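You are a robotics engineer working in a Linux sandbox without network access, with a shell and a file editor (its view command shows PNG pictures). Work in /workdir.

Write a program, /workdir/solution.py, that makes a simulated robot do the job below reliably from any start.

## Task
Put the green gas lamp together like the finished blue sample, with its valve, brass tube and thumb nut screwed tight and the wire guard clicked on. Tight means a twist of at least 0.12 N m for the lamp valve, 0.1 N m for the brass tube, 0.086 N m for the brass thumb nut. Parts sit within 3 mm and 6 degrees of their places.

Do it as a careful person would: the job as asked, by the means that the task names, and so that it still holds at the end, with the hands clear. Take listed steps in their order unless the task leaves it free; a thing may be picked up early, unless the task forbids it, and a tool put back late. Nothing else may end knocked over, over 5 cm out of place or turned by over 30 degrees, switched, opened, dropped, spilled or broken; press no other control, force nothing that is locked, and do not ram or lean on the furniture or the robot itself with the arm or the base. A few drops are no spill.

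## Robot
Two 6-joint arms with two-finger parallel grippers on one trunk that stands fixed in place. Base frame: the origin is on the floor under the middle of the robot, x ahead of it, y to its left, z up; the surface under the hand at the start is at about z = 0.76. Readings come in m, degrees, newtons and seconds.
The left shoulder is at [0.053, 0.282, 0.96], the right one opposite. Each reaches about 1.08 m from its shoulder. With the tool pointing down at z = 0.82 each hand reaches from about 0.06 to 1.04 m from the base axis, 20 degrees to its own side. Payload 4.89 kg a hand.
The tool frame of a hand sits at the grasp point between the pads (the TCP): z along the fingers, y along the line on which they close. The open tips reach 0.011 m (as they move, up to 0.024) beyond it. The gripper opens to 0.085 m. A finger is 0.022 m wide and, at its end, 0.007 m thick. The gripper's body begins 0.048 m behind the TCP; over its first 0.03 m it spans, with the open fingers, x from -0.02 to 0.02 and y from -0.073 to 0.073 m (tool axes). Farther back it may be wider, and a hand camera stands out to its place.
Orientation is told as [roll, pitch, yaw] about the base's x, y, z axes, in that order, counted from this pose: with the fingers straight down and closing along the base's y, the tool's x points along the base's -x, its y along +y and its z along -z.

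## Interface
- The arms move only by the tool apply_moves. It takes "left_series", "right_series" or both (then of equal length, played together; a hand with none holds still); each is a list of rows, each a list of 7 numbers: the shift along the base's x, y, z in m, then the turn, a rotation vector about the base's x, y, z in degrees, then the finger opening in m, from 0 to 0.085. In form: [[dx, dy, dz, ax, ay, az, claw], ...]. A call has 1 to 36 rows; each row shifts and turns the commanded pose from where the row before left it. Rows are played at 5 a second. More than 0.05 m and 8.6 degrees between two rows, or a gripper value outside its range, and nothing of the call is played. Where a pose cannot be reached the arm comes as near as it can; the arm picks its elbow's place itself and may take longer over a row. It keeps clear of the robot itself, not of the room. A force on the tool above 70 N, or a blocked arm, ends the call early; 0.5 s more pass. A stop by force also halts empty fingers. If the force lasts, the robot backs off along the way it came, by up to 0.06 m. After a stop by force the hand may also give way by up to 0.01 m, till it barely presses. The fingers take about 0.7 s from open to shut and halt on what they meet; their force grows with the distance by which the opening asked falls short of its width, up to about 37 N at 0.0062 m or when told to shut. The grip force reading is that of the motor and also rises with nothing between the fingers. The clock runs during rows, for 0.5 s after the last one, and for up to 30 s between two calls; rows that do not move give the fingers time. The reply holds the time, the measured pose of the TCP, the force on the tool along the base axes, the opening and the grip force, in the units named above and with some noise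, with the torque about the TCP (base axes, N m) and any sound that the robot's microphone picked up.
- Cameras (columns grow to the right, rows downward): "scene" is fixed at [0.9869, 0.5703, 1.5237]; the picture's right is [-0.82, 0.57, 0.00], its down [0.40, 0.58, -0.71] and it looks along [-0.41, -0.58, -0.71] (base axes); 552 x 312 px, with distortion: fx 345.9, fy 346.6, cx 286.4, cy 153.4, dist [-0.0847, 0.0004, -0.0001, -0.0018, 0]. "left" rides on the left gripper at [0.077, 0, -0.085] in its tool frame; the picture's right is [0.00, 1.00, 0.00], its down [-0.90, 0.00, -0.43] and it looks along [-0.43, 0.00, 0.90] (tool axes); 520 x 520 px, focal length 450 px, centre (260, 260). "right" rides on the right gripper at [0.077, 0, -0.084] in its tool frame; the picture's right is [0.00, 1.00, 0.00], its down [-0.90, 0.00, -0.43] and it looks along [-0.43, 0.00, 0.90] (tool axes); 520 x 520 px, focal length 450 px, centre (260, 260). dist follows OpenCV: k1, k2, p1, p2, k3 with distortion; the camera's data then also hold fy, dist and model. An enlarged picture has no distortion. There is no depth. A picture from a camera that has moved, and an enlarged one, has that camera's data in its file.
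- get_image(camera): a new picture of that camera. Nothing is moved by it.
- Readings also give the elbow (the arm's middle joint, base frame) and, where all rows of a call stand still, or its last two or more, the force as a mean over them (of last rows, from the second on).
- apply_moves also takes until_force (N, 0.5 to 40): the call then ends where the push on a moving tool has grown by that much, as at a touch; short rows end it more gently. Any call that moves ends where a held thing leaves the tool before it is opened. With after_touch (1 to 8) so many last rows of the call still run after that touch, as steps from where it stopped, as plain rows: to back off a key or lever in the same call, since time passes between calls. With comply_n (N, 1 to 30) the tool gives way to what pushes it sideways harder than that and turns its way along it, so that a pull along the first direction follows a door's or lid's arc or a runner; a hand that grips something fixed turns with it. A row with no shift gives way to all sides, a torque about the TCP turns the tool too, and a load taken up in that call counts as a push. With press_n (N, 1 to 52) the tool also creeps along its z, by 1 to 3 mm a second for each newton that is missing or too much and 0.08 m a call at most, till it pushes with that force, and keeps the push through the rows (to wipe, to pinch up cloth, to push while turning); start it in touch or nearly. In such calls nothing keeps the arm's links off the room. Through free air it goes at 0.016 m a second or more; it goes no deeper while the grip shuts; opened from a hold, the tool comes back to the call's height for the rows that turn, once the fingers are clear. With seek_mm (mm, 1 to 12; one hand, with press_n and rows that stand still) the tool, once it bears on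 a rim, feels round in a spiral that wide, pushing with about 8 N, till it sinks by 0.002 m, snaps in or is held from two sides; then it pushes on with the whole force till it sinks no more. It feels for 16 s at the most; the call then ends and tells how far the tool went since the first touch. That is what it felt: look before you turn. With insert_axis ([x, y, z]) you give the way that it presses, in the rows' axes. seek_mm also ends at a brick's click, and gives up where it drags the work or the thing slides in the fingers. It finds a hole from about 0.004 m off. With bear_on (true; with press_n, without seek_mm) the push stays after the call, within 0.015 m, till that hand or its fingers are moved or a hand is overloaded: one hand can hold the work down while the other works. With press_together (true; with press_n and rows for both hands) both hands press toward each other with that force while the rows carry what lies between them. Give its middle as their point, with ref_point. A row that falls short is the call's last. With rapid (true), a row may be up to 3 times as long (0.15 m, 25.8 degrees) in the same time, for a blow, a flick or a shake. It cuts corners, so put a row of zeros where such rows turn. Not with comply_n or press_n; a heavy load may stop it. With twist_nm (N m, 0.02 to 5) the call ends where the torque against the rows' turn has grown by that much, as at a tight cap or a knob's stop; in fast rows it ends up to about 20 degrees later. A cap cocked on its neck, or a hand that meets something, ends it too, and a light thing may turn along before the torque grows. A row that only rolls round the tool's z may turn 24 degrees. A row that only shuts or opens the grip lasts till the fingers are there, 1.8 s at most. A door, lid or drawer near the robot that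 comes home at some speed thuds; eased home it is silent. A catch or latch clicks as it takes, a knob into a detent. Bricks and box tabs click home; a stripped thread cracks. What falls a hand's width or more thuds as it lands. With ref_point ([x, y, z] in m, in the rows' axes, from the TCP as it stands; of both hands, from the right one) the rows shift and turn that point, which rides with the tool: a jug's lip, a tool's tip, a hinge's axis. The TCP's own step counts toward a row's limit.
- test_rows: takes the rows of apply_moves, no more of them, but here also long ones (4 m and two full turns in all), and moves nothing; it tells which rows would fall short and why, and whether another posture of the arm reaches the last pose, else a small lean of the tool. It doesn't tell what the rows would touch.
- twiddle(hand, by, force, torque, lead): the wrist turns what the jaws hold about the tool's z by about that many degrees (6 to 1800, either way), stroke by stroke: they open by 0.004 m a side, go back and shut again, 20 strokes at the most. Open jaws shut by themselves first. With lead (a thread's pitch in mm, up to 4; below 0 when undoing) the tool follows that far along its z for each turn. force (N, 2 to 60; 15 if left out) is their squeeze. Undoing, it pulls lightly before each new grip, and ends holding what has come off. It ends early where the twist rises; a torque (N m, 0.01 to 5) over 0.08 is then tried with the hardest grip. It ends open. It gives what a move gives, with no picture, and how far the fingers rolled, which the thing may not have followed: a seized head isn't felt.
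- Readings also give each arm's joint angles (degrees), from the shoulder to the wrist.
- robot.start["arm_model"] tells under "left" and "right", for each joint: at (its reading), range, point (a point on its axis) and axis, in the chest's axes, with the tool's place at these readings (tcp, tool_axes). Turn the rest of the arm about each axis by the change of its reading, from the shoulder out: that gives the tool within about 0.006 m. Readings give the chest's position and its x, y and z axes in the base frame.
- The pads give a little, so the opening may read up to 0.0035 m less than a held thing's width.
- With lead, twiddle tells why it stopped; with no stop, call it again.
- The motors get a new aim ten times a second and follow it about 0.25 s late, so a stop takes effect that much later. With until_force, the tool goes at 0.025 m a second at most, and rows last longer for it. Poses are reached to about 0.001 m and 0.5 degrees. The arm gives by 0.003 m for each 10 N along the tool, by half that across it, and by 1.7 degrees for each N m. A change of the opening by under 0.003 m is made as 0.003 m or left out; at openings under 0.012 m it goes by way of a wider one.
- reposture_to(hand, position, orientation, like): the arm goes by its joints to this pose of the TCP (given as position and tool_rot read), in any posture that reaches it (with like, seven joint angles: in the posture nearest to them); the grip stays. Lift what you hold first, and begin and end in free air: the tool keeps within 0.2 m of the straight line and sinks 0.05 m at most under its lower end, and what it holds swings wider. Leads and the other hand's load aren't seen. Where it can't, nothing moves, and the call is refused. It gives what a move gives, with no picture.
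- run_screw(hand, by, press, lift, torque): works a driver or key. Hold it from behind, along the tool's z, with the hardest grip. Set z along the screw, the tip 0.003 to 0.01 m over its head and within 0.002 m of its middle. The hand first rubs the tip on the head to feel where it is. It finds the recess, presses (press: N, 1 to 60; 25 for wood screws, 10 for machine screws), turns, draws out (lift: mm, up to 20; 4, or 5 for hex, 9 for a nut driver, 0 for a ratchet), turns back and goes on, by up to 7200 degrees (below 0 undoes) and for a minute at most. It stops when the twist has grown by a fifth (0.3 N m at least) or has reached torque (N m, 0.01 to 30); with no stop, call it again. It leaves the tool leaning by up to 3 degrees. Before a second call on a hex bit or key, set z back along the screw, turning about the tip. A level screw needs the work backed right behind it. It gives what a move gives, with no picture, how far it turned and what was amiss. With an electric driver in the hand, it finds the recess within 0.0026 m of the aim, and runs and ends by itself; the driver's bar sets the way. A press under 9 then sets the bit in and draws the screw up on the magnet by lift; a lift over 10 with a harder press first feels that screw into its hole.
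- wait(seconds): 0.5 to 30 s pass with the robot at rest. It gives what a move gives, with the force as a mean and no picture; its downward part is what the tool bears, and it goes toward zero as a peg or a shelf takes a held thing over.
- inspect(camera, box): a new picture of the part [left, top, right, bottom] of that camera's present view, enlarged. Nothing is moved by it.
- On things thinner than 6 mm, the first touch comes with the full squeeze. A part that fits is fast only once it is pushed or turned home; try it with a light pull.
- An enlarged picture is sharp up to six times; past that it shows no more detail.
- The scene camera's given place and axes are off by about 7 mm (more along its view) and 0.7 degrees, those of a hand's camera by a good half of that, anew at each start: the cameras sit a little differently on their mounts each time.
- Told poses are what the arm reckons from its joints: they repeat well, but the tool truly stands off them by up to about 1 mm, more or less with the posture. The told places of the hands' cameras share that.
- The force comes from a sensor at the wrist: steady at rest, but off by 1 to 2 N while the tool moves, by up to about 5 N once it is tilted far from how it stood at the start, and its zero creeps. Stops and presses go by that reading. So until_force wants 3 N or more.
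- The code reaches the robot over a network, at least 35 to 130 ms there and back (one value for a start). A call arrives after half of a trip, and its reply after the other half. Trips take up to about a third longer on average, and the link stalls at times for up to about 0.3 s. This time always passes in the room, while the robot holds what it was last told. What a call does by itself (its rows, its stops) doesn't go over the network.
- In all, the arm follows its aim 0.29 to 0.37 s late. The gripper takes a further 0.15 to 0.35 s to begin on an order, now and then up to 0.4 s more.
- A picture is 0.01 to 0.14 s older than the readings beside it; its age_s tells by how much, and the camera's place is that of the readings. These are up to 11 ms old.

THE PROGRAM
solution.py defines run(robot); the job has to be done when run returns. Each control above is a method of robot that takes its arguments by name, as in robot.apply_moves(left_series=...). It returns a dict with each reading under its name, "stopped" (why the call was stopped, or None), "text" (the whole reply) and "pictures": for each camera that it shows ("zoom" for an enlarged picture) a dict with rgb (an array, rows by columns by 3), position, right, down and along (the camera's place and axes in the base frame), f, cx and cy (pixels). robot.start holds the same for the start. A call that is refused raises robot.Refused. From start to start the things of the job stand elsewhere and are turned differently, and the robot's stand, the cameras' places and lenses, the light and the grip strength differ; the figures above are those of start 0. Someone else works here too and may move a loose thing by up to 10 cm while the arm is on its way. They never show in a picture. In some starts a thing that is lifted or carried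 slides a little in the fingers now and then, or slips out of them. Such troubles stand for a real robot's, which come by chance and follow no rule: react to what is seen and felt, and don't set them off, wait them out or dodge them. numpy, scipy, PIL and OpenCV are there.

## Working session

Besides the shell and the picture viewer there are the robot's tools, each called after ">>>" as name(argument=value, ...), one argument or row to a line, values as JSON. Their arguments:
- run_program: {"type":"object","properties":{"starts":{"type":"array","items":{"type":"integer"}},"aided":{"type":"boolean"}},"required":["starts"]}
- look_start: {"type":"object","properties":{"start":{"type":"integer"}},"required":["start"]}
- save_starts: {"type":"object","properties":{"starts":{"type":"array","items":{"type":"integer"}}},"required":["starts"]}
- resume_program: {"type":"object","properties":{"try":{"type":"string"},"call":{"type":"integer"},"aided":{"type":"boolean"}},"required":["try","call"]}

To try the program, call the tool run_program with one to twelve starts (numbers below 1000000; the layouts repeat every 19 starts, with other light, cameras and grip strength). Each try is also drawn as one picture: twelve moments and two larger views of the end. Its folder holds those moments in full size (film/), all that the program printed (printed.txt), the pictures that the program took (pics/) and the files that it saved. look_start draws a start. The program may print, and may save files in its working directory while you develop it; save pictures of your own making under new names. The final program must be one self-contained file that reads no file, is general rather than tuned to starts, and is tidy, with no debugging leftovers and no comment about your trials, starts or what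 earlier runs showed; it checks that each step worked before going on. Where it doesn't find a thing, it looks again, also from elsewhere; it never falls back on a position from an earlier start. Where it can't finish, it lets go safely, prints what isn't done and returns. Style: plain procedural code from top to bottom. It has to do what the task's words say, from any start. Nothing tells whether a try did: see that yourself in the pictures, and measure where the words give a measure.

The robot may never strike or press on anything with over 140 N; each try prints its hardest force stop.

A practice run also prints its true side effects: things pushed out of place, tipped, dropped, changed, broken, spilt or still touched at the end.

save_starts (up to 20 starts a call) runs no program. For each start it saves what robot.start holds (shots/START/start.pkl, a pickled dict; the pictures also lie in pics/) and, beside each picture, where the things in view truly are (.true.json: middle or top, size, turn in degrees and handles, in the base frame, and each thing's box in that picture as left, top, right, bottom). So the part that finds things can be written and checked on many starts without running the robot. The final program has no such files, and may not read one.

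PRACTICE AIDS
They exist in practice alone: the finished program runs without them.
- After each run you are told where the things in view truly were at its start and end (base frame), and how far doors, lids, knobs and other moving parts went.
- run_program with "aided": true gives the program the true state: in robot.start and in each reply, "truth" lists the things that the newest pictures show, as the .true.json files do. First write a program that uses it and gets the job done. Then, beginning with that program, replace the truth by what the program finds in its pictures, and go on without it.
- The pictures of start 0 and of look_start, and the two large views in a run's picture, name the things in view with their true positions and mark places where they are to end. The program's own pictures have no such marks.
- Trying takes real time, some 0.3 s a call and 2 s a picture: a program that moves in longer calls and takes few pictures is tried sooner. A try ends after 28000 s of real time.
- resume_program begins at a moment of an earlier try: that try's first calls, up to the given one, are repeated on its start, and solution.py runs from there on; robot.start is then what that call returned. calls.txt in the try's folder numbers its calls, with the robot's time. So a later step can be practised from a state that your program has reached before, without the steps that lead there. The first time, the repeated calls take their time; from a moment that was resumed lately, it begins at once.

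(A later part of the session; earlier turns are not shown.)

```bash
cd /workdir && ls runs | tail -20 && wc -l src/*
```

```text
020_start5
021_start5
022_start5
023_start21
024_start21
024_start22
024_start23
025_start21
025_start22
025_start23
025_start24
026_start21
027_start21
027_start24
027_start26
027_start29
027_start30
027_start32
027_start34
027_start35
   71 src/10_geom.py
   69 src/20_models.py
  158 src/30_fit.py
  277 src/40_arm.py
   63 src/50_camera.py
  204 src/55_find.py
  232 src/60_handle.py
  104 src/70_survey.py
  152 src/75_plan.py
  198 src/80_mount.py
   91 src/90_run.py
 1619 total
```

```bash
cd /workdir && cat src/10_geom* src/20_models* src/30_fit*
```

```text
from types import SimpleNamespace

import cv2
import numpy as np
from scipy.optimize import least_squares
from scipy.spatial.transform import Rotation

MM = 0.001
EX, EY, UP = np.eye(3)
TABLE = 0.76
SIDE = {"left": 1, "right": -1}
ORDER = ["valve", "holder", "tube", "burner", "mantle", "glass", "guard", "hood", "nut"]

# What the program knows at the moment; run() fills it.
now = SimpleNamespace()


class Setback(Exception):
    """A step didn't work; the text says what was seen or felt."""


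def unit(v):
    return np.asarray(v, float) / np.linalg.norm(v)


def cross(a, b):
    return np.array([a[1] * b[2] - a[2] * b[1], a[2] * b[0] - a[0] * b[2], a[0] * b[1] - a[1] * b[0]])


def turn(axis, degrees):
    return cv2.Rodrigues(unit(axis) * np.radians(degrees))[0]


def turn_between(axes_from, axes_to):
    """Rotation vector in degrees."""
    return Rotation.from_matrix(axes_to @ axes_from.T).as_rotvec(degrees=True)


def heading(degrees):
    return np.array([np.cos(np.radians(degrees)), np.sin(np.radians(degrees)), 0.0])


def tilt_of(pose):
    """Degrees by which a part's own axis is off the vertical."""
    return np.degrees(np.arccos(np.clip(pose[1][2, 2], -1, 1)))


def is_lying(pose):
    return 20 < tilt_of(pose) < 160


def gap(a, b):
    """Level distance between two points."""
    return np.hypot(a[0] - b[0], a[1] - b[1])


def compose(outer, inner):
    return outer[0] + outer[1] @ inner[0], outer[1] @ inner[1]


def invert(pose):
    return -pose[1].T @ pose[0], pose[1].T


def shifted(pose, by):
    return pose[0] + by, pose[1]


def tool_axes(yaw, lean=0.0):
    """Fingers down, turned by yaw, leaning away from the hand's camera."""
    return turn(UP, yaw) @ turn(EY, -lean) @ np.diag([-1.0, 1.0, -1.0])


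# ---------------------------------------------------------------- the parts' shapes
# A part is a list of turned solids. A profile lists (radius, height) in mm. A part's own frame
# has its origin in the middle of its foot and z along its axis; a pose is (origin, axes).
# Paints are (red over green, blue over green, lightness), as logarithms relative to the table's wood.
GREEN, BLUE, BRASS, RED = (-1.3, 0.05, -0.3), (-1.3, 1.23, -0.2), (-0.25, -0.5, 0.1), (0.8, 0.55, -0.4)
STEEL, WHITE, BLACK, CLAY = (-0.42, 0.46, 0.25), (-0.47, 0.5, 0.6), (-0.38, 0.5, -1.2), (-0.1, 0.36, -0.9)
CLEAR, RIM = (-0.12, 0.15, 0.0), (-0.3, 0.34, 0.2)


def solid(paint, profile, origin=(0, 0, 0), axes=np.eye(3), rims=True):
    profile = np.array(profile, float)
    raster = np.zeros((int(profile[:, 1].max() * 10) + 5, int(profile[:, 0].max() * 10) + 5), np.uint8)
    cv2.fillPoly(raster, [np.round(profile * 10 + [0, 1]).astype(np.int32)], 1)
    raster = cv2.erode(raster, np.ones((3, 3), np.uint8))
    return dict(paint=paint, profile=profile * MM, origin=np.array(origin) * MM, axes=axes, rims=rims, raster=raster)


def rod(paint, radius, start, direction, length):
    across = unit(np.cross(direction, [0.3, 0.9, 0.2]))
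    axes = np.stack([across, np.cross(direction, across), direction], 1)
    return solid(paint, [(0, 0), (radius, 0), (radius, length), (0, length)], start, axes, rims=False)


FEET = (0, 120, 240)
SHAPES = {
    "cartridge": [solid(GREEN, [(0, 20), (53.5, 20), (53.5, 62), (52, 68), (38, 86), (16, 93), (0, 93)], rims=False),
                  rod(BLACK, 57, (0, 0, 0), UP, 20),
                  *[rod(BLACK, 9, heading(a) * 55 + 8 * UP, heading(a), 35) for a in FEET],
                  solid(GREEN, [(0, 93), (16, 93), (16, 96), (0, 96)]),
                  solid(BRASS, [(0, 96), (5.2, 96), (5.2, 102), (4.25, 103), (0, 103)])],
    "valve": [solid(BLACK, [(0, 8), (5.85, 8), (5.85, 0), (15.95, 0), (15.95, 32), (13.7, 34), (0, 34)]),
              solid(BRASS, [(0, 34), (3.9, 34), (3.9, 41), (3, 43), (0, 43)]),
              solid(RED, [(0, 15), (2.5, 15), (2.5, 20), (7.95, 20), (7.95, 28), (6.9, 29), (0, 29)],
                    (0, 0, 17.7), turn(EY, 90))],
    "holder": [solid(STEEL, [(4.65, 0), (32.45, 0), (32.45, 3), (28.15, 3), (28.15, 15), (26.9, 15), (25.65, 13.8),
                             (25.65, 3), (4.65, 3), (4.65, 0)])],
    "tube": [solid(BRASS, [(0, 7), (4.6, 7), (4.6, 0), (8.5, 0), (8.5, 25), (7.6, 26), (4, 26), (4, 34), (3.2, 35), (0, 35)])],
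    "burner": [solid(CLAY, [(0, 9), (4.6, 9), (4.6, 0), (11, 0), (11, 10.5), (5, 10.5), (5, 20), (4, 21), (0, 21)])],
    "mantle": [solid(WHITE, [(0, 11), (5.6, 11), (5.6, 0), (9.5, 0), (9.5, 12), (10.35, 23.5), (5.3, 33), (0, 33)])],
    "glass": [solid(CLEAR, [(22.1, 0), (24.95, 0), (24.95, 78), (22.1, 78), (22.1, 0)])],
    "guard": [solid(STEEL, [(28.8, 0), (32, 0), (32, 9.1), (28.8, 9.1), (28.8, 0)]),
              solid(STEEL, [(0, 80.4), (8.9, 80.4), (8.9, 94), (2.9, 94), (2.9, 113), (2.2, 114), (0, 114)]),
              *[rod(STEEL, 1.4, heading(a) * 30.4 + 9 * UP, UP, 74) for a in (45, 135, 225, 315)],
              *[rod(STEEL, 1.4, heading(a) * 8 + 83 * UP, heading(a), 22.4) for a in (45, 135, 225, 315)]],
    "hood": [solid(GREEN, [(3.6, 6), (9.5, 6), (9.5, 0), (37.95, 0), (37.95, 2.5), (11, 9.9), (11, 21), (3.6, 21), (3.6, 6)])],
    "nut": [solid(BRASS, [(0, 6), (3.6, 6), (3.6, 0), (10.9, 0), (10.8, 11.1), (8.8, 13), (0, 13)])],
}
# Heights of the parts' feet over the table in the finished lamp.
SEAT = dict(cartridge=0, valve=0.096, holder=0.13, tube=0.133, burner=0.159, mantle=0.1695, glass=0.133, guard=0.133,
            hood=0.2207, nut=0.2417)
# The height on each part that its position is best seen at.
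MIDDLE = dict(cartridge=0.098, sample=0.098, valve=0.02, holder=0.008, tube=0.016, burner=0.01, mantle=0.017, glass=0.05,
              guard=0.055, hood=0.01, nut=0.008, nipple=0.098, neck=0.036, boss=0.1, stud=0.004)


def stacked(names, base="cartridge"):
    """The solids of these parts where they sit in the lamp, in the frame of base."""
    return [dict(body, origin=body["origin"] + UP * (SEAT[name] - SEAT[base])) for name in names for body in SHAPES[name]]


SHAPES["sample"] = [dict(body, paint=BLUE if body["paint"] == GREEN else body["paint"]) for body in stacked(SEAT)]
# Round pieces of the lamp to aim at.
MARKS = dict(nipple=SHAPES["cartridge"][-2:], neck=SHAPES["valve"][:2], boss=SHAPES["guard"][1:2],
             stud=[solid(STEEL, [(2.95, 0), (2.95, 4), (0, 4)])])
OWNER = dict(nipple="cartridge", neck="valve", boss="guard", stud="guard")
SHAPES.update(MARKS)
SEAT.update(nipple=0, neck=SEAT["valve"], boss=SEAT["guard"], stud=0.242)


# ---------------------------------------------------------------- fitting a shape to a picture

def project(view, points):
    local = (points - view["at"]) @ view["axes"]
    return view["f"] * local[..., :2] / np.maximum(local[..., 2:], 1e-4) + view["centre"]


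def sample(image, pixels):
    flat = pixels.reshape(-1, pixels.shape[-2], 2).astype(np.float32)
    values = cv2.remap(image, flat[..., 0], flat[..., 1], cv2.INTER_LINEAR, borderMode=cv2.BORDER_REPLICATE)
    return values.reshape(pixels.shape[:-1] + image.shape[2:])


def in_picture(pixels, margin=2):
    return ((pixels > margin) & (pixels < 519 - margin)).all(-1)


def inside(shape, points):
    hit = np.zeros(points.shape[:-1], bool)
    for body in shape:
        local = (points - body["origin"]) @ body["axes"]
        rows, cols = body["raster"].shape
        row = np.clip(local[..., 2] * 1e4 + 1.5, 0, rows - 1).astype(int)
        col = np.minimum(np.hypot(local[..., 0], local[..., 1]) * 1e4 + 0.5, cols - 1).astype(int)
        hit |= body["raster"][row, col] > 0
    return hit


def outline(shape, eye, hiding):
    """Points and tangents of the rims and silhouettes that show from eye, in the part's frame."""
    points, tangents = [], []
    for body in shape:
        own = (eye - body["origin"]) @ body["axes"]
        own_points, own_tangents = [], []
        for (r0, s0), (r1, s1) in zip(body["profile"], body["profile"][1:]):
            if body["rims"] and r0 > 0:
                a = np.linspace(0, 2 * np.pi, int(24 + 3000 * r0), endpoint=False)
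                own_points.append(np.stack([r0 * np.cos(a), r0 * np.sin(a), s0 + 0 * a], 1))
                own_tangents.append(np.stack([-np.sin(a), np.cos(a), 0 * a], 1))
            if s1 - s0 < 2 * MM:
                continue
            cosine = (r0 + (r1 - r0) / (s1 - s0) * (own[2] - s0)) / max(np.hypot(own[0], own[1]), 1e-6)
            if abs(cosine) < 1:
                for a in np.arctan2(own[1], own[0]) + np.arccos(cosine) * np.array([-1, 1]):
                    ends = np.array([[r * np.cos(a), r * np.sin(a), s] for r, s in ((r0, s0), (r1, s1))])
                    t = np.linspace(0.08, 0.92, min(24, int(2 + 700 * (s1 - s0))))[:, None]
                    own_points.append(ends[0] + t * (ends[1] - ends[0]))
                    own_tangents.append(np.tile(unit(ends[1] - ends[0]), (len(t), 1)))
        if own_points:
            points.append(np.vstack(own_points) @ body["axes"].T + body["origin"])
            tangents.append(np.vstack(own_tangents) @ body["axes"].T)
    points, tangents = np.vstack(points + [np.zeros((0, 3))]), np.vstack(tangents + [np.zeros((0, 3))])
    rays = (eye - points) / np.linalg.norm(eye - points, axis=1, keepdims=True)
    steps = np.r_[0.5:6:0.5, 6:100:1.5] * MM
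    shows = ~inside(hiding, points[:, None] + rays[:, None] * steps[:, None]).any(1)
    return points[shows], tangents[shows]


def edges_in(view, name, pose):
    """The part's visible edge points (base frame), their pixels and their normals in the picture."""
    at, axes = pose
    part = OWNER.get(name, name)
    on_lamp = part in now.built or at[2] > TABLE + 0.08 and gap(at, now.things["cartridge"][0]) < 0.01
    hiding = [body for body in stacked({part, *now.built} if on_lamp else [part], name) if body["paint"] != CLEAR or name != "glass"]
    points, tangents = outline(SHAPES[name], (view["at"] - at) @ axes, hiding)
    points, tangents = points @ axes.T + at, tangents @ axes.T
    pixels = project(view, points)
    along = project(view, points + tangents * 1e-4) - pixels
    normals = along[:, ::-1] * [1, -1] / np.maximum(np.linalg.norm(along, axis=1, keepdims=True), 1e-9)
    between_fingers = np.abs((points - view["tool"][0]) @ view["tool"][1][:, 1]) < view["opening"] / 2
    keep = in_picture(pixels) & (between_fingers | (sample(view["fingers"], pixels) < 0.5))
    keep &= sample(view["screened"], pixels) < 0.5
    return points[keep], pixels[keep], normals[keep]


def nearest_edges(view, pixels, normals, reach):
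    """How far along each normal the picture's edge lies (pixels), and how clear it is (0 to 1)."""
    offsets = np.linspace(-reach, reach, 25)
    step = max(1.0, reach / 12)
    image = cv2.GaussianBlur(view["image"], (0, 0), step * 0.8)
    line = pixels[:, None] + normals[:, None] * offsets[:, None]
    slope = np.linalg.norm(sample(image, line + normals[:, None] * step) - sample(image, line - normals[:, None] * step), axis=2)
    peak = (slope[:, 1:-1] >= slope[:, :-2]) & (slope[:, 1:-1] > slope[:, 2:])
    merit = peak * np.sqrt(slope[:, 1:-1]) * np.exp(-0.5 * (offsets[1:-1] / (0.6 * reach)) ** 2)
    best = merit.argmax(1) + 1
    before, top, after = (slope[np.arange(len(best)), best + k] for k in (-1, 0, 1))
    shift = np.clip(0.5 * (before - after) / np.minimum(before - 2 * top + after, -1e-6), -0.5, 0.5)
    clarity = np.clip((top - 0.05) / 0.15, 0, 1) * peak.any(1)
    return offsets[best] + shift * (offsets[1] - offsets[0]), clarity


def best_shift(view, name, pose, radius):
    """Slides the outline across the picture by up to radius (m); gives (score, shift in pixels)."""
    _, pixels, normals = edges_in(view, name, pose)
    if len(pixels) < 20:
        return 0.0, np.zeros(2)
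    reach = radius * view["f"] / np.linalg.norm(pose[0] - view["at"])
    step = max(1.0, reach / 20)
    image = cv2.GaussianBlur(view["image"], (0, 0), step * 0.8)
    dx, dy = (cv2.Sobel(image, -1, *order, scale=step / 4) for order in ((1, 0), (0, 1)))
    tensor = np.dstack([(dx * dx).sum(2), 2 * (dx * dy).sum(2), (dy * dy).sum(2)])
    line = np.arange(-reach, reach + step / 2, step)
    shifts = np.stack(np.meshgrid(line, line), -1).reshape(-1, 2)
    thin = slice(None, None, 1 + len(pixels) // 300)
    nx, ny = normals[thin].T
    values = sample(tensor, pixels[thin] + shifts[:, None])
    across = np.sqrt(np.maximum((values * np.stack([nx * nx, nx * ny, ny * ny], 1)).sum(2), 0))
    lengthwise = np.sqrt(np.maximum((values * np.stack([ny * ny, -nx * ny, nx * nx], 1)).sum(2), 0))
    slope = np.maximum(across - lengthwise, 0)
    scores = (slope / (slope + 0.12)).mean(1)
    return scores.max(), shifts[scores.argmax()]


def refine(views, name, pose, slack, frame=np.eye(3), reaches=(1.5, 1.0, 0.6, 0.4, 0.3, 0.3), prior=None):
    """Pulls the pose onto the pictures' edges. slack: how far it may be off along (mm) and
    about (degrees) the axes of frame. Gives the pose and the share of the outline that matches."""
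    slack = np.array(slack, float) * np.repeat([MM, np.pi / 180], 3) + 1e-7
    at, axes = pose
    prior = pose if prior is None else prior
    match = 0.0
    for reach in reaches:
        middle = at + axes[:, 2] * MIDDLE[name]
        gone = np.r_[middle - prior[0] - prior[1][:, 2] * MIDDLE[name], Rotation.from_matrix(axes @ prior[1].T).as_rotvec()]
        normal = np.eye(6)
        pull = -(gone.reshape(2, 3) @ frame).ravel() / slack
        matches = []
        for view in views:
            points, pixels, normals = edges_in(view, name, (at, axes))
            if len(points) < 20:
                return (at, axes), 0.0
            size = np.linalg.norm(middle - view["at"]) / view["f"]
            span = max(reach * MM / size, 2.0)
            offset, clarity = nearest_edges(view, pixels, normals, span)
            moves = [axis * 1e-5 for axis in frame.T] + [np.cross(axis, points - middle) * 1e-5 for axis in frame.T]
            slopes = np.stack([((project(view, points + m) - pixels) * normals).sum(1) for m in moves], 1) * 1e5 * slack
            weight = clarity / (1 + (offset / (0.4 * span)) ** 2) / (0.6 * span) ** 2
            normal += slopes.T @ (slopes * weight[:, None])
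            pull += slopes.T @ (offset * weight)
            matches.append(np.minimum(2 * clarity, 1) * (np.abs(offset) < 0.6 * span))
        shift, spin = (np.linalg.solve(normal, pull) * slack).reshape(2, 3) @ frame.T
        axes = Rotation.from_rotvec(spin).as_matrix() @ axes
        at = middle + shift - axes[:, 2] * MIDDLE[name]
        match = np.concatenate(matches).mean()
    return (at, axes), match


def ray_to_plane(view, pixel, point, normal=UP):
    ray = np.append((pixel - view["centre"]) / view["f"], 1) @ view["axes"].T
    return view["at"] + ray * ((point - view["at"]) @ normal) / (ray @ normal)


def slide(view, name, pose, radius, normal=UP):
    """The pose shifted in a plane by up to radius to where its outline matches best, and the score."""
    score, shift = best_shift(view, name, pose, radius)
    middle = middle_of(name, pose)
    return shifted(pose, ray_to_plane(view, project(view, middle) + shift, middle, normal) - middle), score
```

```bash
cd /workdir && cat src/40_arm* src/50_camera*
```

```text
# ---------------------------------------------------------------- the arms: reach and clearance

LIMITS = np.array([[-120, 120], [-60, 105], [14, 155], [-55, 260], [22, 158], [-168, 168]])
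UPPER_ARM, FOREARM, WRIST_SIDE, WRIST_AHEAD, TOOL_LENGTH = 0.425, 0.392, 0.134, 0.1, 0.242


def shoulder(hand):
    return np.array([0.06, 0.42 * SIDE[hand], 0.96])


def joints_for(hand, pose):
    """The six joint angles that put the tool at pose, elbow up; the elbow's is 0 when out of reach."""
    side, x, z = SIDE[hand], pose[1][:, 0], pose[1][:, 2]
    wrist = pose[0] - TOOL_LENGTH * z - shoulder(hand)
    swing = np.arctan2(wrist[1], wrist[0]) + np.arcsin(side * WRIST_SIDE / max(np.hypot(*wrist[:2]), WRIST_SIDE))
    ahead = heading(np.degrees(swing))
    across = cross(UP, ahead)
    link = unit(cross(across, -z) + 1e-9)
    pitch = np.arctan2(-link[2], link @ ahead)
    out, rise = wrist @ ahead - WRIST_AHEAD * np.cos(pitch), wrist[2] + WRIST_AHEAD * np.sin(pitch)
    elbow = np.arccos(np.clip((out ** 2 + rise ** 2 - UPPER_ARM ** 2 - FOREARM ** 2) / (2 * UPPER_ARM * FOREARM), -1, 1))
    lift = np.arctan2(out, rise) - np.arctan2(FOREARM * np.sin(elbow), UPPER_ARM + FOREARM * np.cos(elbow))
    roll = -side * np.arctan2(x @ cross(z, -link), x @ -link)
    return np.degrees([-side * swing, lift, elbow, lift + elbow - pitch, np.arccos(np.clip(-side * z @ across, -1, 1)), roll])


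def links_at(hand, joints):
    """The elbow, the three corners of the wrist, and the tool's axes at these joint angles."""
    side = SIDE[hand]
    _, lift, elbow, wrist, lean, roll = np.radians(joints)
    ahead = heading(-side * joints[0])
    across = cross(UP, ahead)
    link = ahead * np.cos(lift + elbow - wrist) - UP * np.sin(lift + elbow - wrist)
    corners = shoulder(hand) + np.cumsum([UPPER_ARM * (ahead * np.sin(lift) + UP * np.cos(lift)),
                                          FOREARM * (ahead * np.sin(lift + elbow) + UP * np.cos(lift + elbow)),
                                          -side * WRIST_SIDE * across, WRIST_AHEAD * link], 0)
    z = -side * across * np.cos(lean) - cross(link, across) * np.sin(lean)
    x = -link * np.cos(roll) + side * cross(z, link) * np.sin(roll)
    return corners, np.stack([x, cross(z, x), z], 1)


def tip_length(opening):
    """How far the finger tips reach beyond the TCP."""
    return np.interp(opening / MM, [8, 20, 32, 50, 60, 70, 85], [24.5, 24.3, 23.5, 20.8, 19.1, 16.3, 10.9]) * MM


def hand_balls(opening):
    """Balls (x, y, z, radius) that cover the gripper, in the tool frame; the first twelve are the tips."""
    half, tip = opening / MM / 2, tip_length(opening) / MM
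    balls = [(x, s * (half + 3.5), tip - z, 4) for z in (4, 9) for x in (-7.5, 0, 7.5) for s in (-1, 1)]
    balls += [(x, s * (half + 7), tip - z, 8) for z in (15, 24, 33) for x in (-4.5, 4.5) for s in (-1, 1)]
    balls += [(0, s * y, z, r) for s in (-1, 1)
              for y, z, r in ((half + 12, tip - 48, 16), (half + 20, tip - 64, 19), (48 + 0.15 * half, -78, 19), (24, -68, 21))]
    balls += [(0, 0, -68, 21), (81, 0, -99, 20), (55, 0, -112, 12)] + [(0, 0, z, 43) for z in range(-120, -290, -32)]
    return np.array(balls) * MM


# Balls along each part's own axis: (height, radius) in mm.
BALLS = dict(valve=[(15, 23), (28, 20)], holder=[(8, 33)], tube=[(7, 11), (20, 11), (30, 7)], burner=[(8, 14)],
             mantle=[(8, 12), (23, 12)], glass=[(10, 27), (39, 29), (68, 27)], guard=[(6, 33), (40, 35), (74, 33), (105, 10)],
             hood=[(8, 39)], nut=[(6, 13)])
# Each thing's rough outline: (radius, up to this height) in mm.
STEPS = dict(cartridge=[(58, 22), (55, 72), (41, 88), (18, 103)], sample=[(59, 75), (41, 235), (14, 256)],
             valve=[(16, 34), (4, 43)], holder=[(33, 15)], tube=[(9, 35)], burner=[(11, 21)], mantle=[(11, 33)],
             glass=[(25, 78)], guard=[(32, 85), (9, 114)], hood=[(38, 6), (22, 10), (11, 21)], nut=[(11, 13)])


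def posts_of(name, pose):
    """Vertical cylinders (x, y, radius, top) that cover a thing."""
    at, axes = pose
    steps = np.array(STEPS[name]) * MM
    if not is_lying(pose):
        found = [(*at[:2], r, at[2] + h * (axes[2, 2] > 0)) for r, h in steps]
    else:
        found, across = [], unit(cross(UP, axes[:, 2]))
        for height in np.linspace(0.004, steps[-1, 1] - 0.004, int(steps[-1, 1] / 0.012) + 2):
            r, middle = steps[steps[:, 1] >= height][0, 0], at + axes[:, 2] * height
            for aside in np.linspace(-1, 1, int(r / 0.007)) * max(r - 0.009, 0) if r > 0.014 else [0]:
                found.append((*(middle + across * aside)[:2], min(r + MM, 0.011), middle[2] + r))
    if name == "valve":
        knob = at + axes @ [0.022, 0, 0.0177]
        found.append((*knob[:2], 0.011, knob[2] + 0.008))
    if name in ("cartridge", "sample"):
        found += [(*(at + axes @ heading(a) * r)[:2], 0.015, at[2] + 0.02) for a in FEET for r in (0.065, 0.082)]
    return found


def posts(*without):
    things = [post for name, pose in now.things.items() if name not in without for post in posts_of(name, pose)]
    return np.array(things + now.clutter + [(9, 9, 0, 0)])


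def distances(points, around):
    """From each point to the nearest post."""
    beside = np.hypot(points[:, :1] - around[:, 0], points[:, 1:2] - around[:, 1]) - around[:, 2]
    return np.sqrt((np.maximum(beside, 0) ** 2 + np.maximum(points[:, 2:] - around[:, 3], 0) ** 2).min(1))


def clearance(hand, pose, opening, around, load=None):
    """The least room (m) between the arm with its load and the posts or the table; -1 if out of reach."""
    joints = joints_for(hand, pose)
    if (joints < LIMITS[:, 0]).any() or (joints > LIMITS[:, 1]).any():
        return -1.0
    balls = hand_balls(opening)
    if load:
        name, held = load
        balls = np.vstack([balls] + [[*(held[0] + held[1][:, 2] * h * MM), r * MM] for h, r in BALLS[name]])
    corners = links_at(hand, joints)[0]
    steps = np.array([-0.25, 0, 0.25, 0.5, 0.75, 0.88, 1])[:, None]
    arm = np.vstack([a + steps * (b - a) for a, b in zip(corners, corners[1:])])
    centres = np.vstack([arm, balls[:, :3] @ pose[1].T + pose[0]])
    radii = np.r_[np.full(len(arm), 0.05), balls[:, 3]]
    room = (distances(centres, around) - radii).min()
    bulky = np.r_[0:len(arm), len(arm) + 24:len(centres) - (len(BALLS[load[0]]) if load else 0)]
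    bulky = bulky[centres[bulky, 0] + radii[bulky] > now.table[0] - 0.02]
    return min(room, (centres[bulky, 2] - radii[bulky]).min(initial=9) - TABLE)


# ---------------------------------------------------------------- the arms: moving

def call(control, **arguments):
    try:
        now.reading = getattr(now.robot, control)(**arguments)
    except now.robot.Refused as refusal:
        raise Setback(f"{control} was refused: {refusal}")
    now.sounds += [text for text in now.reading["text"].splitlines() if text.startswith("heard")]
    return now.reading


def tool(hand):
    """The measured pose of the TCP, in heights that put the table at TABLE."""
    rotation = Rotation.from_euler("xyz", now.reading[hand + "_tool_rot"], degrees=True).as_matrix()
    return np.array(now.reading[hand + "_position"]) - UP * now.rise[hand], rotation @ tool_axes(0)


def width(hand):
    return now.reading[hand + "_grip_width"]


def play(hand, poses, **options):
    """Plays the poses, one a row. Gives the reason if the robot stopped early."""
    rows = [[*(b[0] - a[0]), *turn_between(a[1], b[1]), now.claw[hand]] for a, b in zip([now.aim[hand]] + poses, poses)]
    for first in range(0, len(rows), 36):
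        stopped = call("apply_moves", **{hand + "_series": np.array(rows[first:first + 36]).tolist()}, **options)["stopped"]
        if stopped:
            now.aim[hand] = tool(hand)
            if "left the tool" in stopped:
                name, now.load[hand] = (now.load[hand] or ["part"])[0], None
                raise Setback(f"the {name} has slipped out of the fingers")
            return stopped
    now.aim[hand] = poses[-1]
    return None


def between(start, end, share):
    spin = Rotation.from_rotvec(turn_between(start[1], end[1]) * share, degrees=True).as_matrix()
    return start[0] + (end[0] - start[0]) * share, spin @ start[1]


def line(start, end, step):
    count = int(max(np.linalg.norm(end[0] - start[0]) / step, np.linalg.norm(turn_between(start[1], end[1])) / 8)) + 1
    return [between(start, end, share) for share in np.arange(1, count + 1) / count]


def glide(hand, poses, **options):
    """Plays poses in free air, lets the arm settle and takes note of what it falls short by."""
    stopped = play(hand, poses + poses[-1:] * 2, **options)
    if stopped:
        raise Setback(f"the {hand} hand was stopped: {stopped}")
    off = np.linalg.norm(tool(hand)[0] - poses[-1][0])
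    if off > 0.008:
        now.aim[hand] = tool(hand)
        raise Setback(f"the {hand} hand fell {off / MM:.0f} mm short")
    now.aim[hand] = between(poses[-1], tool(hand), 0.5 if off < MM else 1)


def move(hand, pose, step=0.02):
    glide(hand, line(now.aim[hand], pose, step))


def feel(hand, pose, force, step=0.002):
    """Moves straight toward pose till something pushes back; tells whether it did."""
    return bool(play(hand, line(now.aim[hand], pose, step), until_force=force))


def set_claw(hand, opening, pause=1):
    now.claw[hand] = float(np.clip(opening, 0, 0.085))
    play(hand, [now.aim[hand]] * pause)


def sweep(hand, start, end, step):
    """Poses on a straight line, with the wrist's joints turning evenly, so that none winds up."""
    first, last = joints_for(hand, start), joints_for(hand, end)
    if np.abs(last - first)[4:].max() < 45 and np.linalg.norm(turn_between(start[1], end[1])) < 45:
        return line(start, end, step)
    count = int(max(np.linalg.norm(end[0] - start[0]) / step, np.linalg.norm(turn_between(start[1], end[1])) / 7.5)) + 1
    while True:
        poses = [(start[0] + (end[0] - start[0]) * t, links_at(hand, first + (last - first) * t)[1])
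                 for t in np.arange(1, count + 1) / count]
        widest = max(np.linalg.norm(turn_between(a[1], b[1])) for a, b in zip([start] + poses, poses))
        if widest < 8.2:
            return poses
        count = int(count * widest / 8) + 1


HIGH = TABLE + 0.14  # with the TCP this high, the fingers pass over any loose part


def route(hand, start, end, opening, load):
    """The best of many ways that keep clear, as three legs: up, across and down. An empty hand
    crosses high if it can; a load stays low and over the table."""
    around = posts()
    ends = [(pose[0], clearance(hand, pose, opening, around, load)) for pose in (start, end)]
    chance = np.random.default_rng(0)
    ways = []
    for count in range(500):
        height = max(start[0][2], end[0][2]) + (0.015 * count if count < 16 else chance.uniform(-0.05, 0.2))
        aside = np.zeros((2, 3)) if count < 16 else chance.normal([-0.04, 0, 0], [0.06, 0.06, 0.02], (2, 3))
        via = np.array([start[0], [*start[0][:2], height] + aside[0], [*end[0][:2], height] + aside[1], end[0]])
        lengths = np.linalg.norm(np.diff(via, axis=0), axis=1)
        low = not load and via[1:3, 2].min() < HIGH
        ways.append((lengths.sum() + 2 * lengths[1] * low + 0.06 * (count >= 16), count, via))
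    ways.sort(key=lambda way: way[:2])

    def is_clear(pose, margin):
        need = min([margin] + [max(room, -0.004) - 0.002 + 0.15 * np.linalg.norm(pose[0] - at) for at, room in ends])
        far_from_ends = min(np.linalg.norm(pose[0] - at) for at, _ in ends) > 0.03
        if load and far_from_ends:
            at, axes = compose(pose, load[1])
            lowest = min(at[2] + axes[2, 2] * h * MM - r * MM for h, r in BALLS[load[0]])
            if lowest < TABLE + 0.01 or inset(at) < 0.02:
                return False
        return clearance(hand, pose, opening, around, load) >= need

    step = 0.025 if load else 0.04
    for margin in (0.025, 0.012):
        for _, _, via in ways:
            first, second = (via[1], start[1]), (via[2], end[1])
            if not (is_clear(first, margin) and is_clear(second, margin)):
                continue
            legs = [line(start, first, step), sweep(hand, first, second, step), line(second, end, step)]
            if all(is_clear(pose, margin) for leg in legs for pose in leg):
                return [leg + leg[-1:] for leg in legs]
    raise Setback(f"no clear way for the {hand} hand")


def travel(hand, pose, opening=None):
    """A longer move round whatever is in the way. The other hand makes room first. Down among the
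    parts it goes by feel, since one of them may have been moved."""
    for other in SIDE:
        if other != hand and not now.parked[other]:
            park(other)
    now.parked[hand] = False
    up, across, down = route(hand, now.aim[hand], pose, max(width(hand), opening or 0), now.load[hand])
    if opening is not None:
        now.claw[hand] = float(opening)
    hanging = np.linalg.norm(now.load[hand][1][0]) if now.load[hand] else 0
    if pose[0][2] - hanging > HIGH or across[-1][0][2] - pose[0][2] < 0.01:
        glide(hand, up + across + down)
    else:
        count = sum(at[2] - hanging > HIGH for at, _ in down)
        glide(hand, up + across + down[:count])
        glide(hand, down[count:], until_force=10)


def park(hand):
    pose = np.array([0.48, 0.4 * SIDE[hand], 1.08]), tool_axes(0)
    glide(hand, sum(route(hand, now.aim[hand], pose, width(hand), None), []))
    now.parked[hand] = True


def inset(at):
    """How far a point lies inside the table's edges."""
    near, far, right, left = now.table
    return min(at[0] - near, far - at[0], at[1] - right, left - at[1])


# ---------------------------------------------------------------- taking pictures

def middle_of(name, pose):
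    return pose[0] + pose[1][:, 2] * MIDDLE[name]


def blot(view, mask, points):
    """Fills in the part of the picture that the points span."""
    points = points[(points - view["at"]) @ view["axes"][:, 2] > 0.01]
    if len(points) > 2:
        cv2.fillConvexPoly(mask, cv2.convexHull(np.clip(project(view, points), -2e4, 2e4).astype(np.int32)), 1)


def hull_of(shape, pose, grown=0.0):
    """For each of a shape's solids, points round it."""
    ring = np.array([heading(a) for a in range(0, 360, 20)])
    return [(np.vstack([ring * (r + grown) + UP * (s + way * grown) for r, s in body["profile"] for way in (-1, 1)])
             @ body["axes"].T + body["origin"]) @ pose[1].T + pose[0] for body in shape]


def camera_of(hand, pose):
    """A hand's camera with its tool at pose."""
    at, axes = compose(pose, now.mount[hand])
    return dict(at=at, axes=axes, f=450, centre=259.5)


def view_from(hand, picture):
    view = dict(camera_of(hand, tool(hand)), f=picture["f"], centre=np.array([picture["cx"], picture["cy"]]) - 0.5,
                rgb=picture["rgb"], image=np.log(picture["rgb"].astype(np.float32) + 30), hand=hand, tool=tool(hand),
                opening=width(hand), fingers=np.zeros((520, 520), np.float32), screened=np.zeros((520, 520), np.float32))
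    half, tip, grown = width(hand) / MM / 2, tip_length(width(hand)) / MM, 0.6 if now.calibrated[hand] else 5
    for side in (-1, 1):
        for x, ys, zs in ((11, (half, half + 7.5), (tip - 38, tip)), (11, (half, half + 14), (tip - 38, tip - 5)),
                          (19, (half - 2, half + 36), (tip - 62, tip - 33))):
            box = np.array([(a * (x + grown), side * (y + b * grown), z + c * grown)
                            for a in (-1, 1) for y, b in zip(ys, (-1, 1)) for z, c in zip(zs, (-1, 1))]) * MM
            blot(view, view["fingers"], box @ view["tool"][1].T + view["tool"][0])
    return view


def wide_view(hand):
    return view_from(hand, now.robot.get_image(camera=hand)["pictures"][hand])


def close_view(hand, name, pose, spare=0.006):
    """An enlarged picture of a part where it is thought to be."""
    points = np.vstack(hull_of(SHAPES[name], pose, spare))
    pixels = np.clip(project(camera_of(hand, tool(hand)), points), 0, 520)
    size = int(np.clip(np.ptp(pixels, axis=0).max(), 88, 500))
    corner = np.clip((pixels.min(0) + pixels.max(0) - size) / 2, 0, 520 - size).astype(int)
    box = [*corner.tolist(), *(corner + size).tolist()]
    view = view_from(hand, now.robot.inspect(camera=hand, box=box)["pictures"]["zoom"])
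    distance = gap(view["at"], middle_of(name, pose))
    in_front = {other: at for other, at in now.things.items()
                if pose[0][2] < TABLE + 0.04 and gap(at[0], pose[0]) > 0.02 and gap(view["at"], middle_of(other, at)) < distance}
    if now.load[hand]:
        in_front[now.load[hand][0]] = compose(view["tool"], now.load[hand][1])
    for other, at in in_front.items():
        for points in hull_of(SHAPES[other], at, 2 * MM) if other != name else []:
            blot(view, view["screened"], points)
    return view
```

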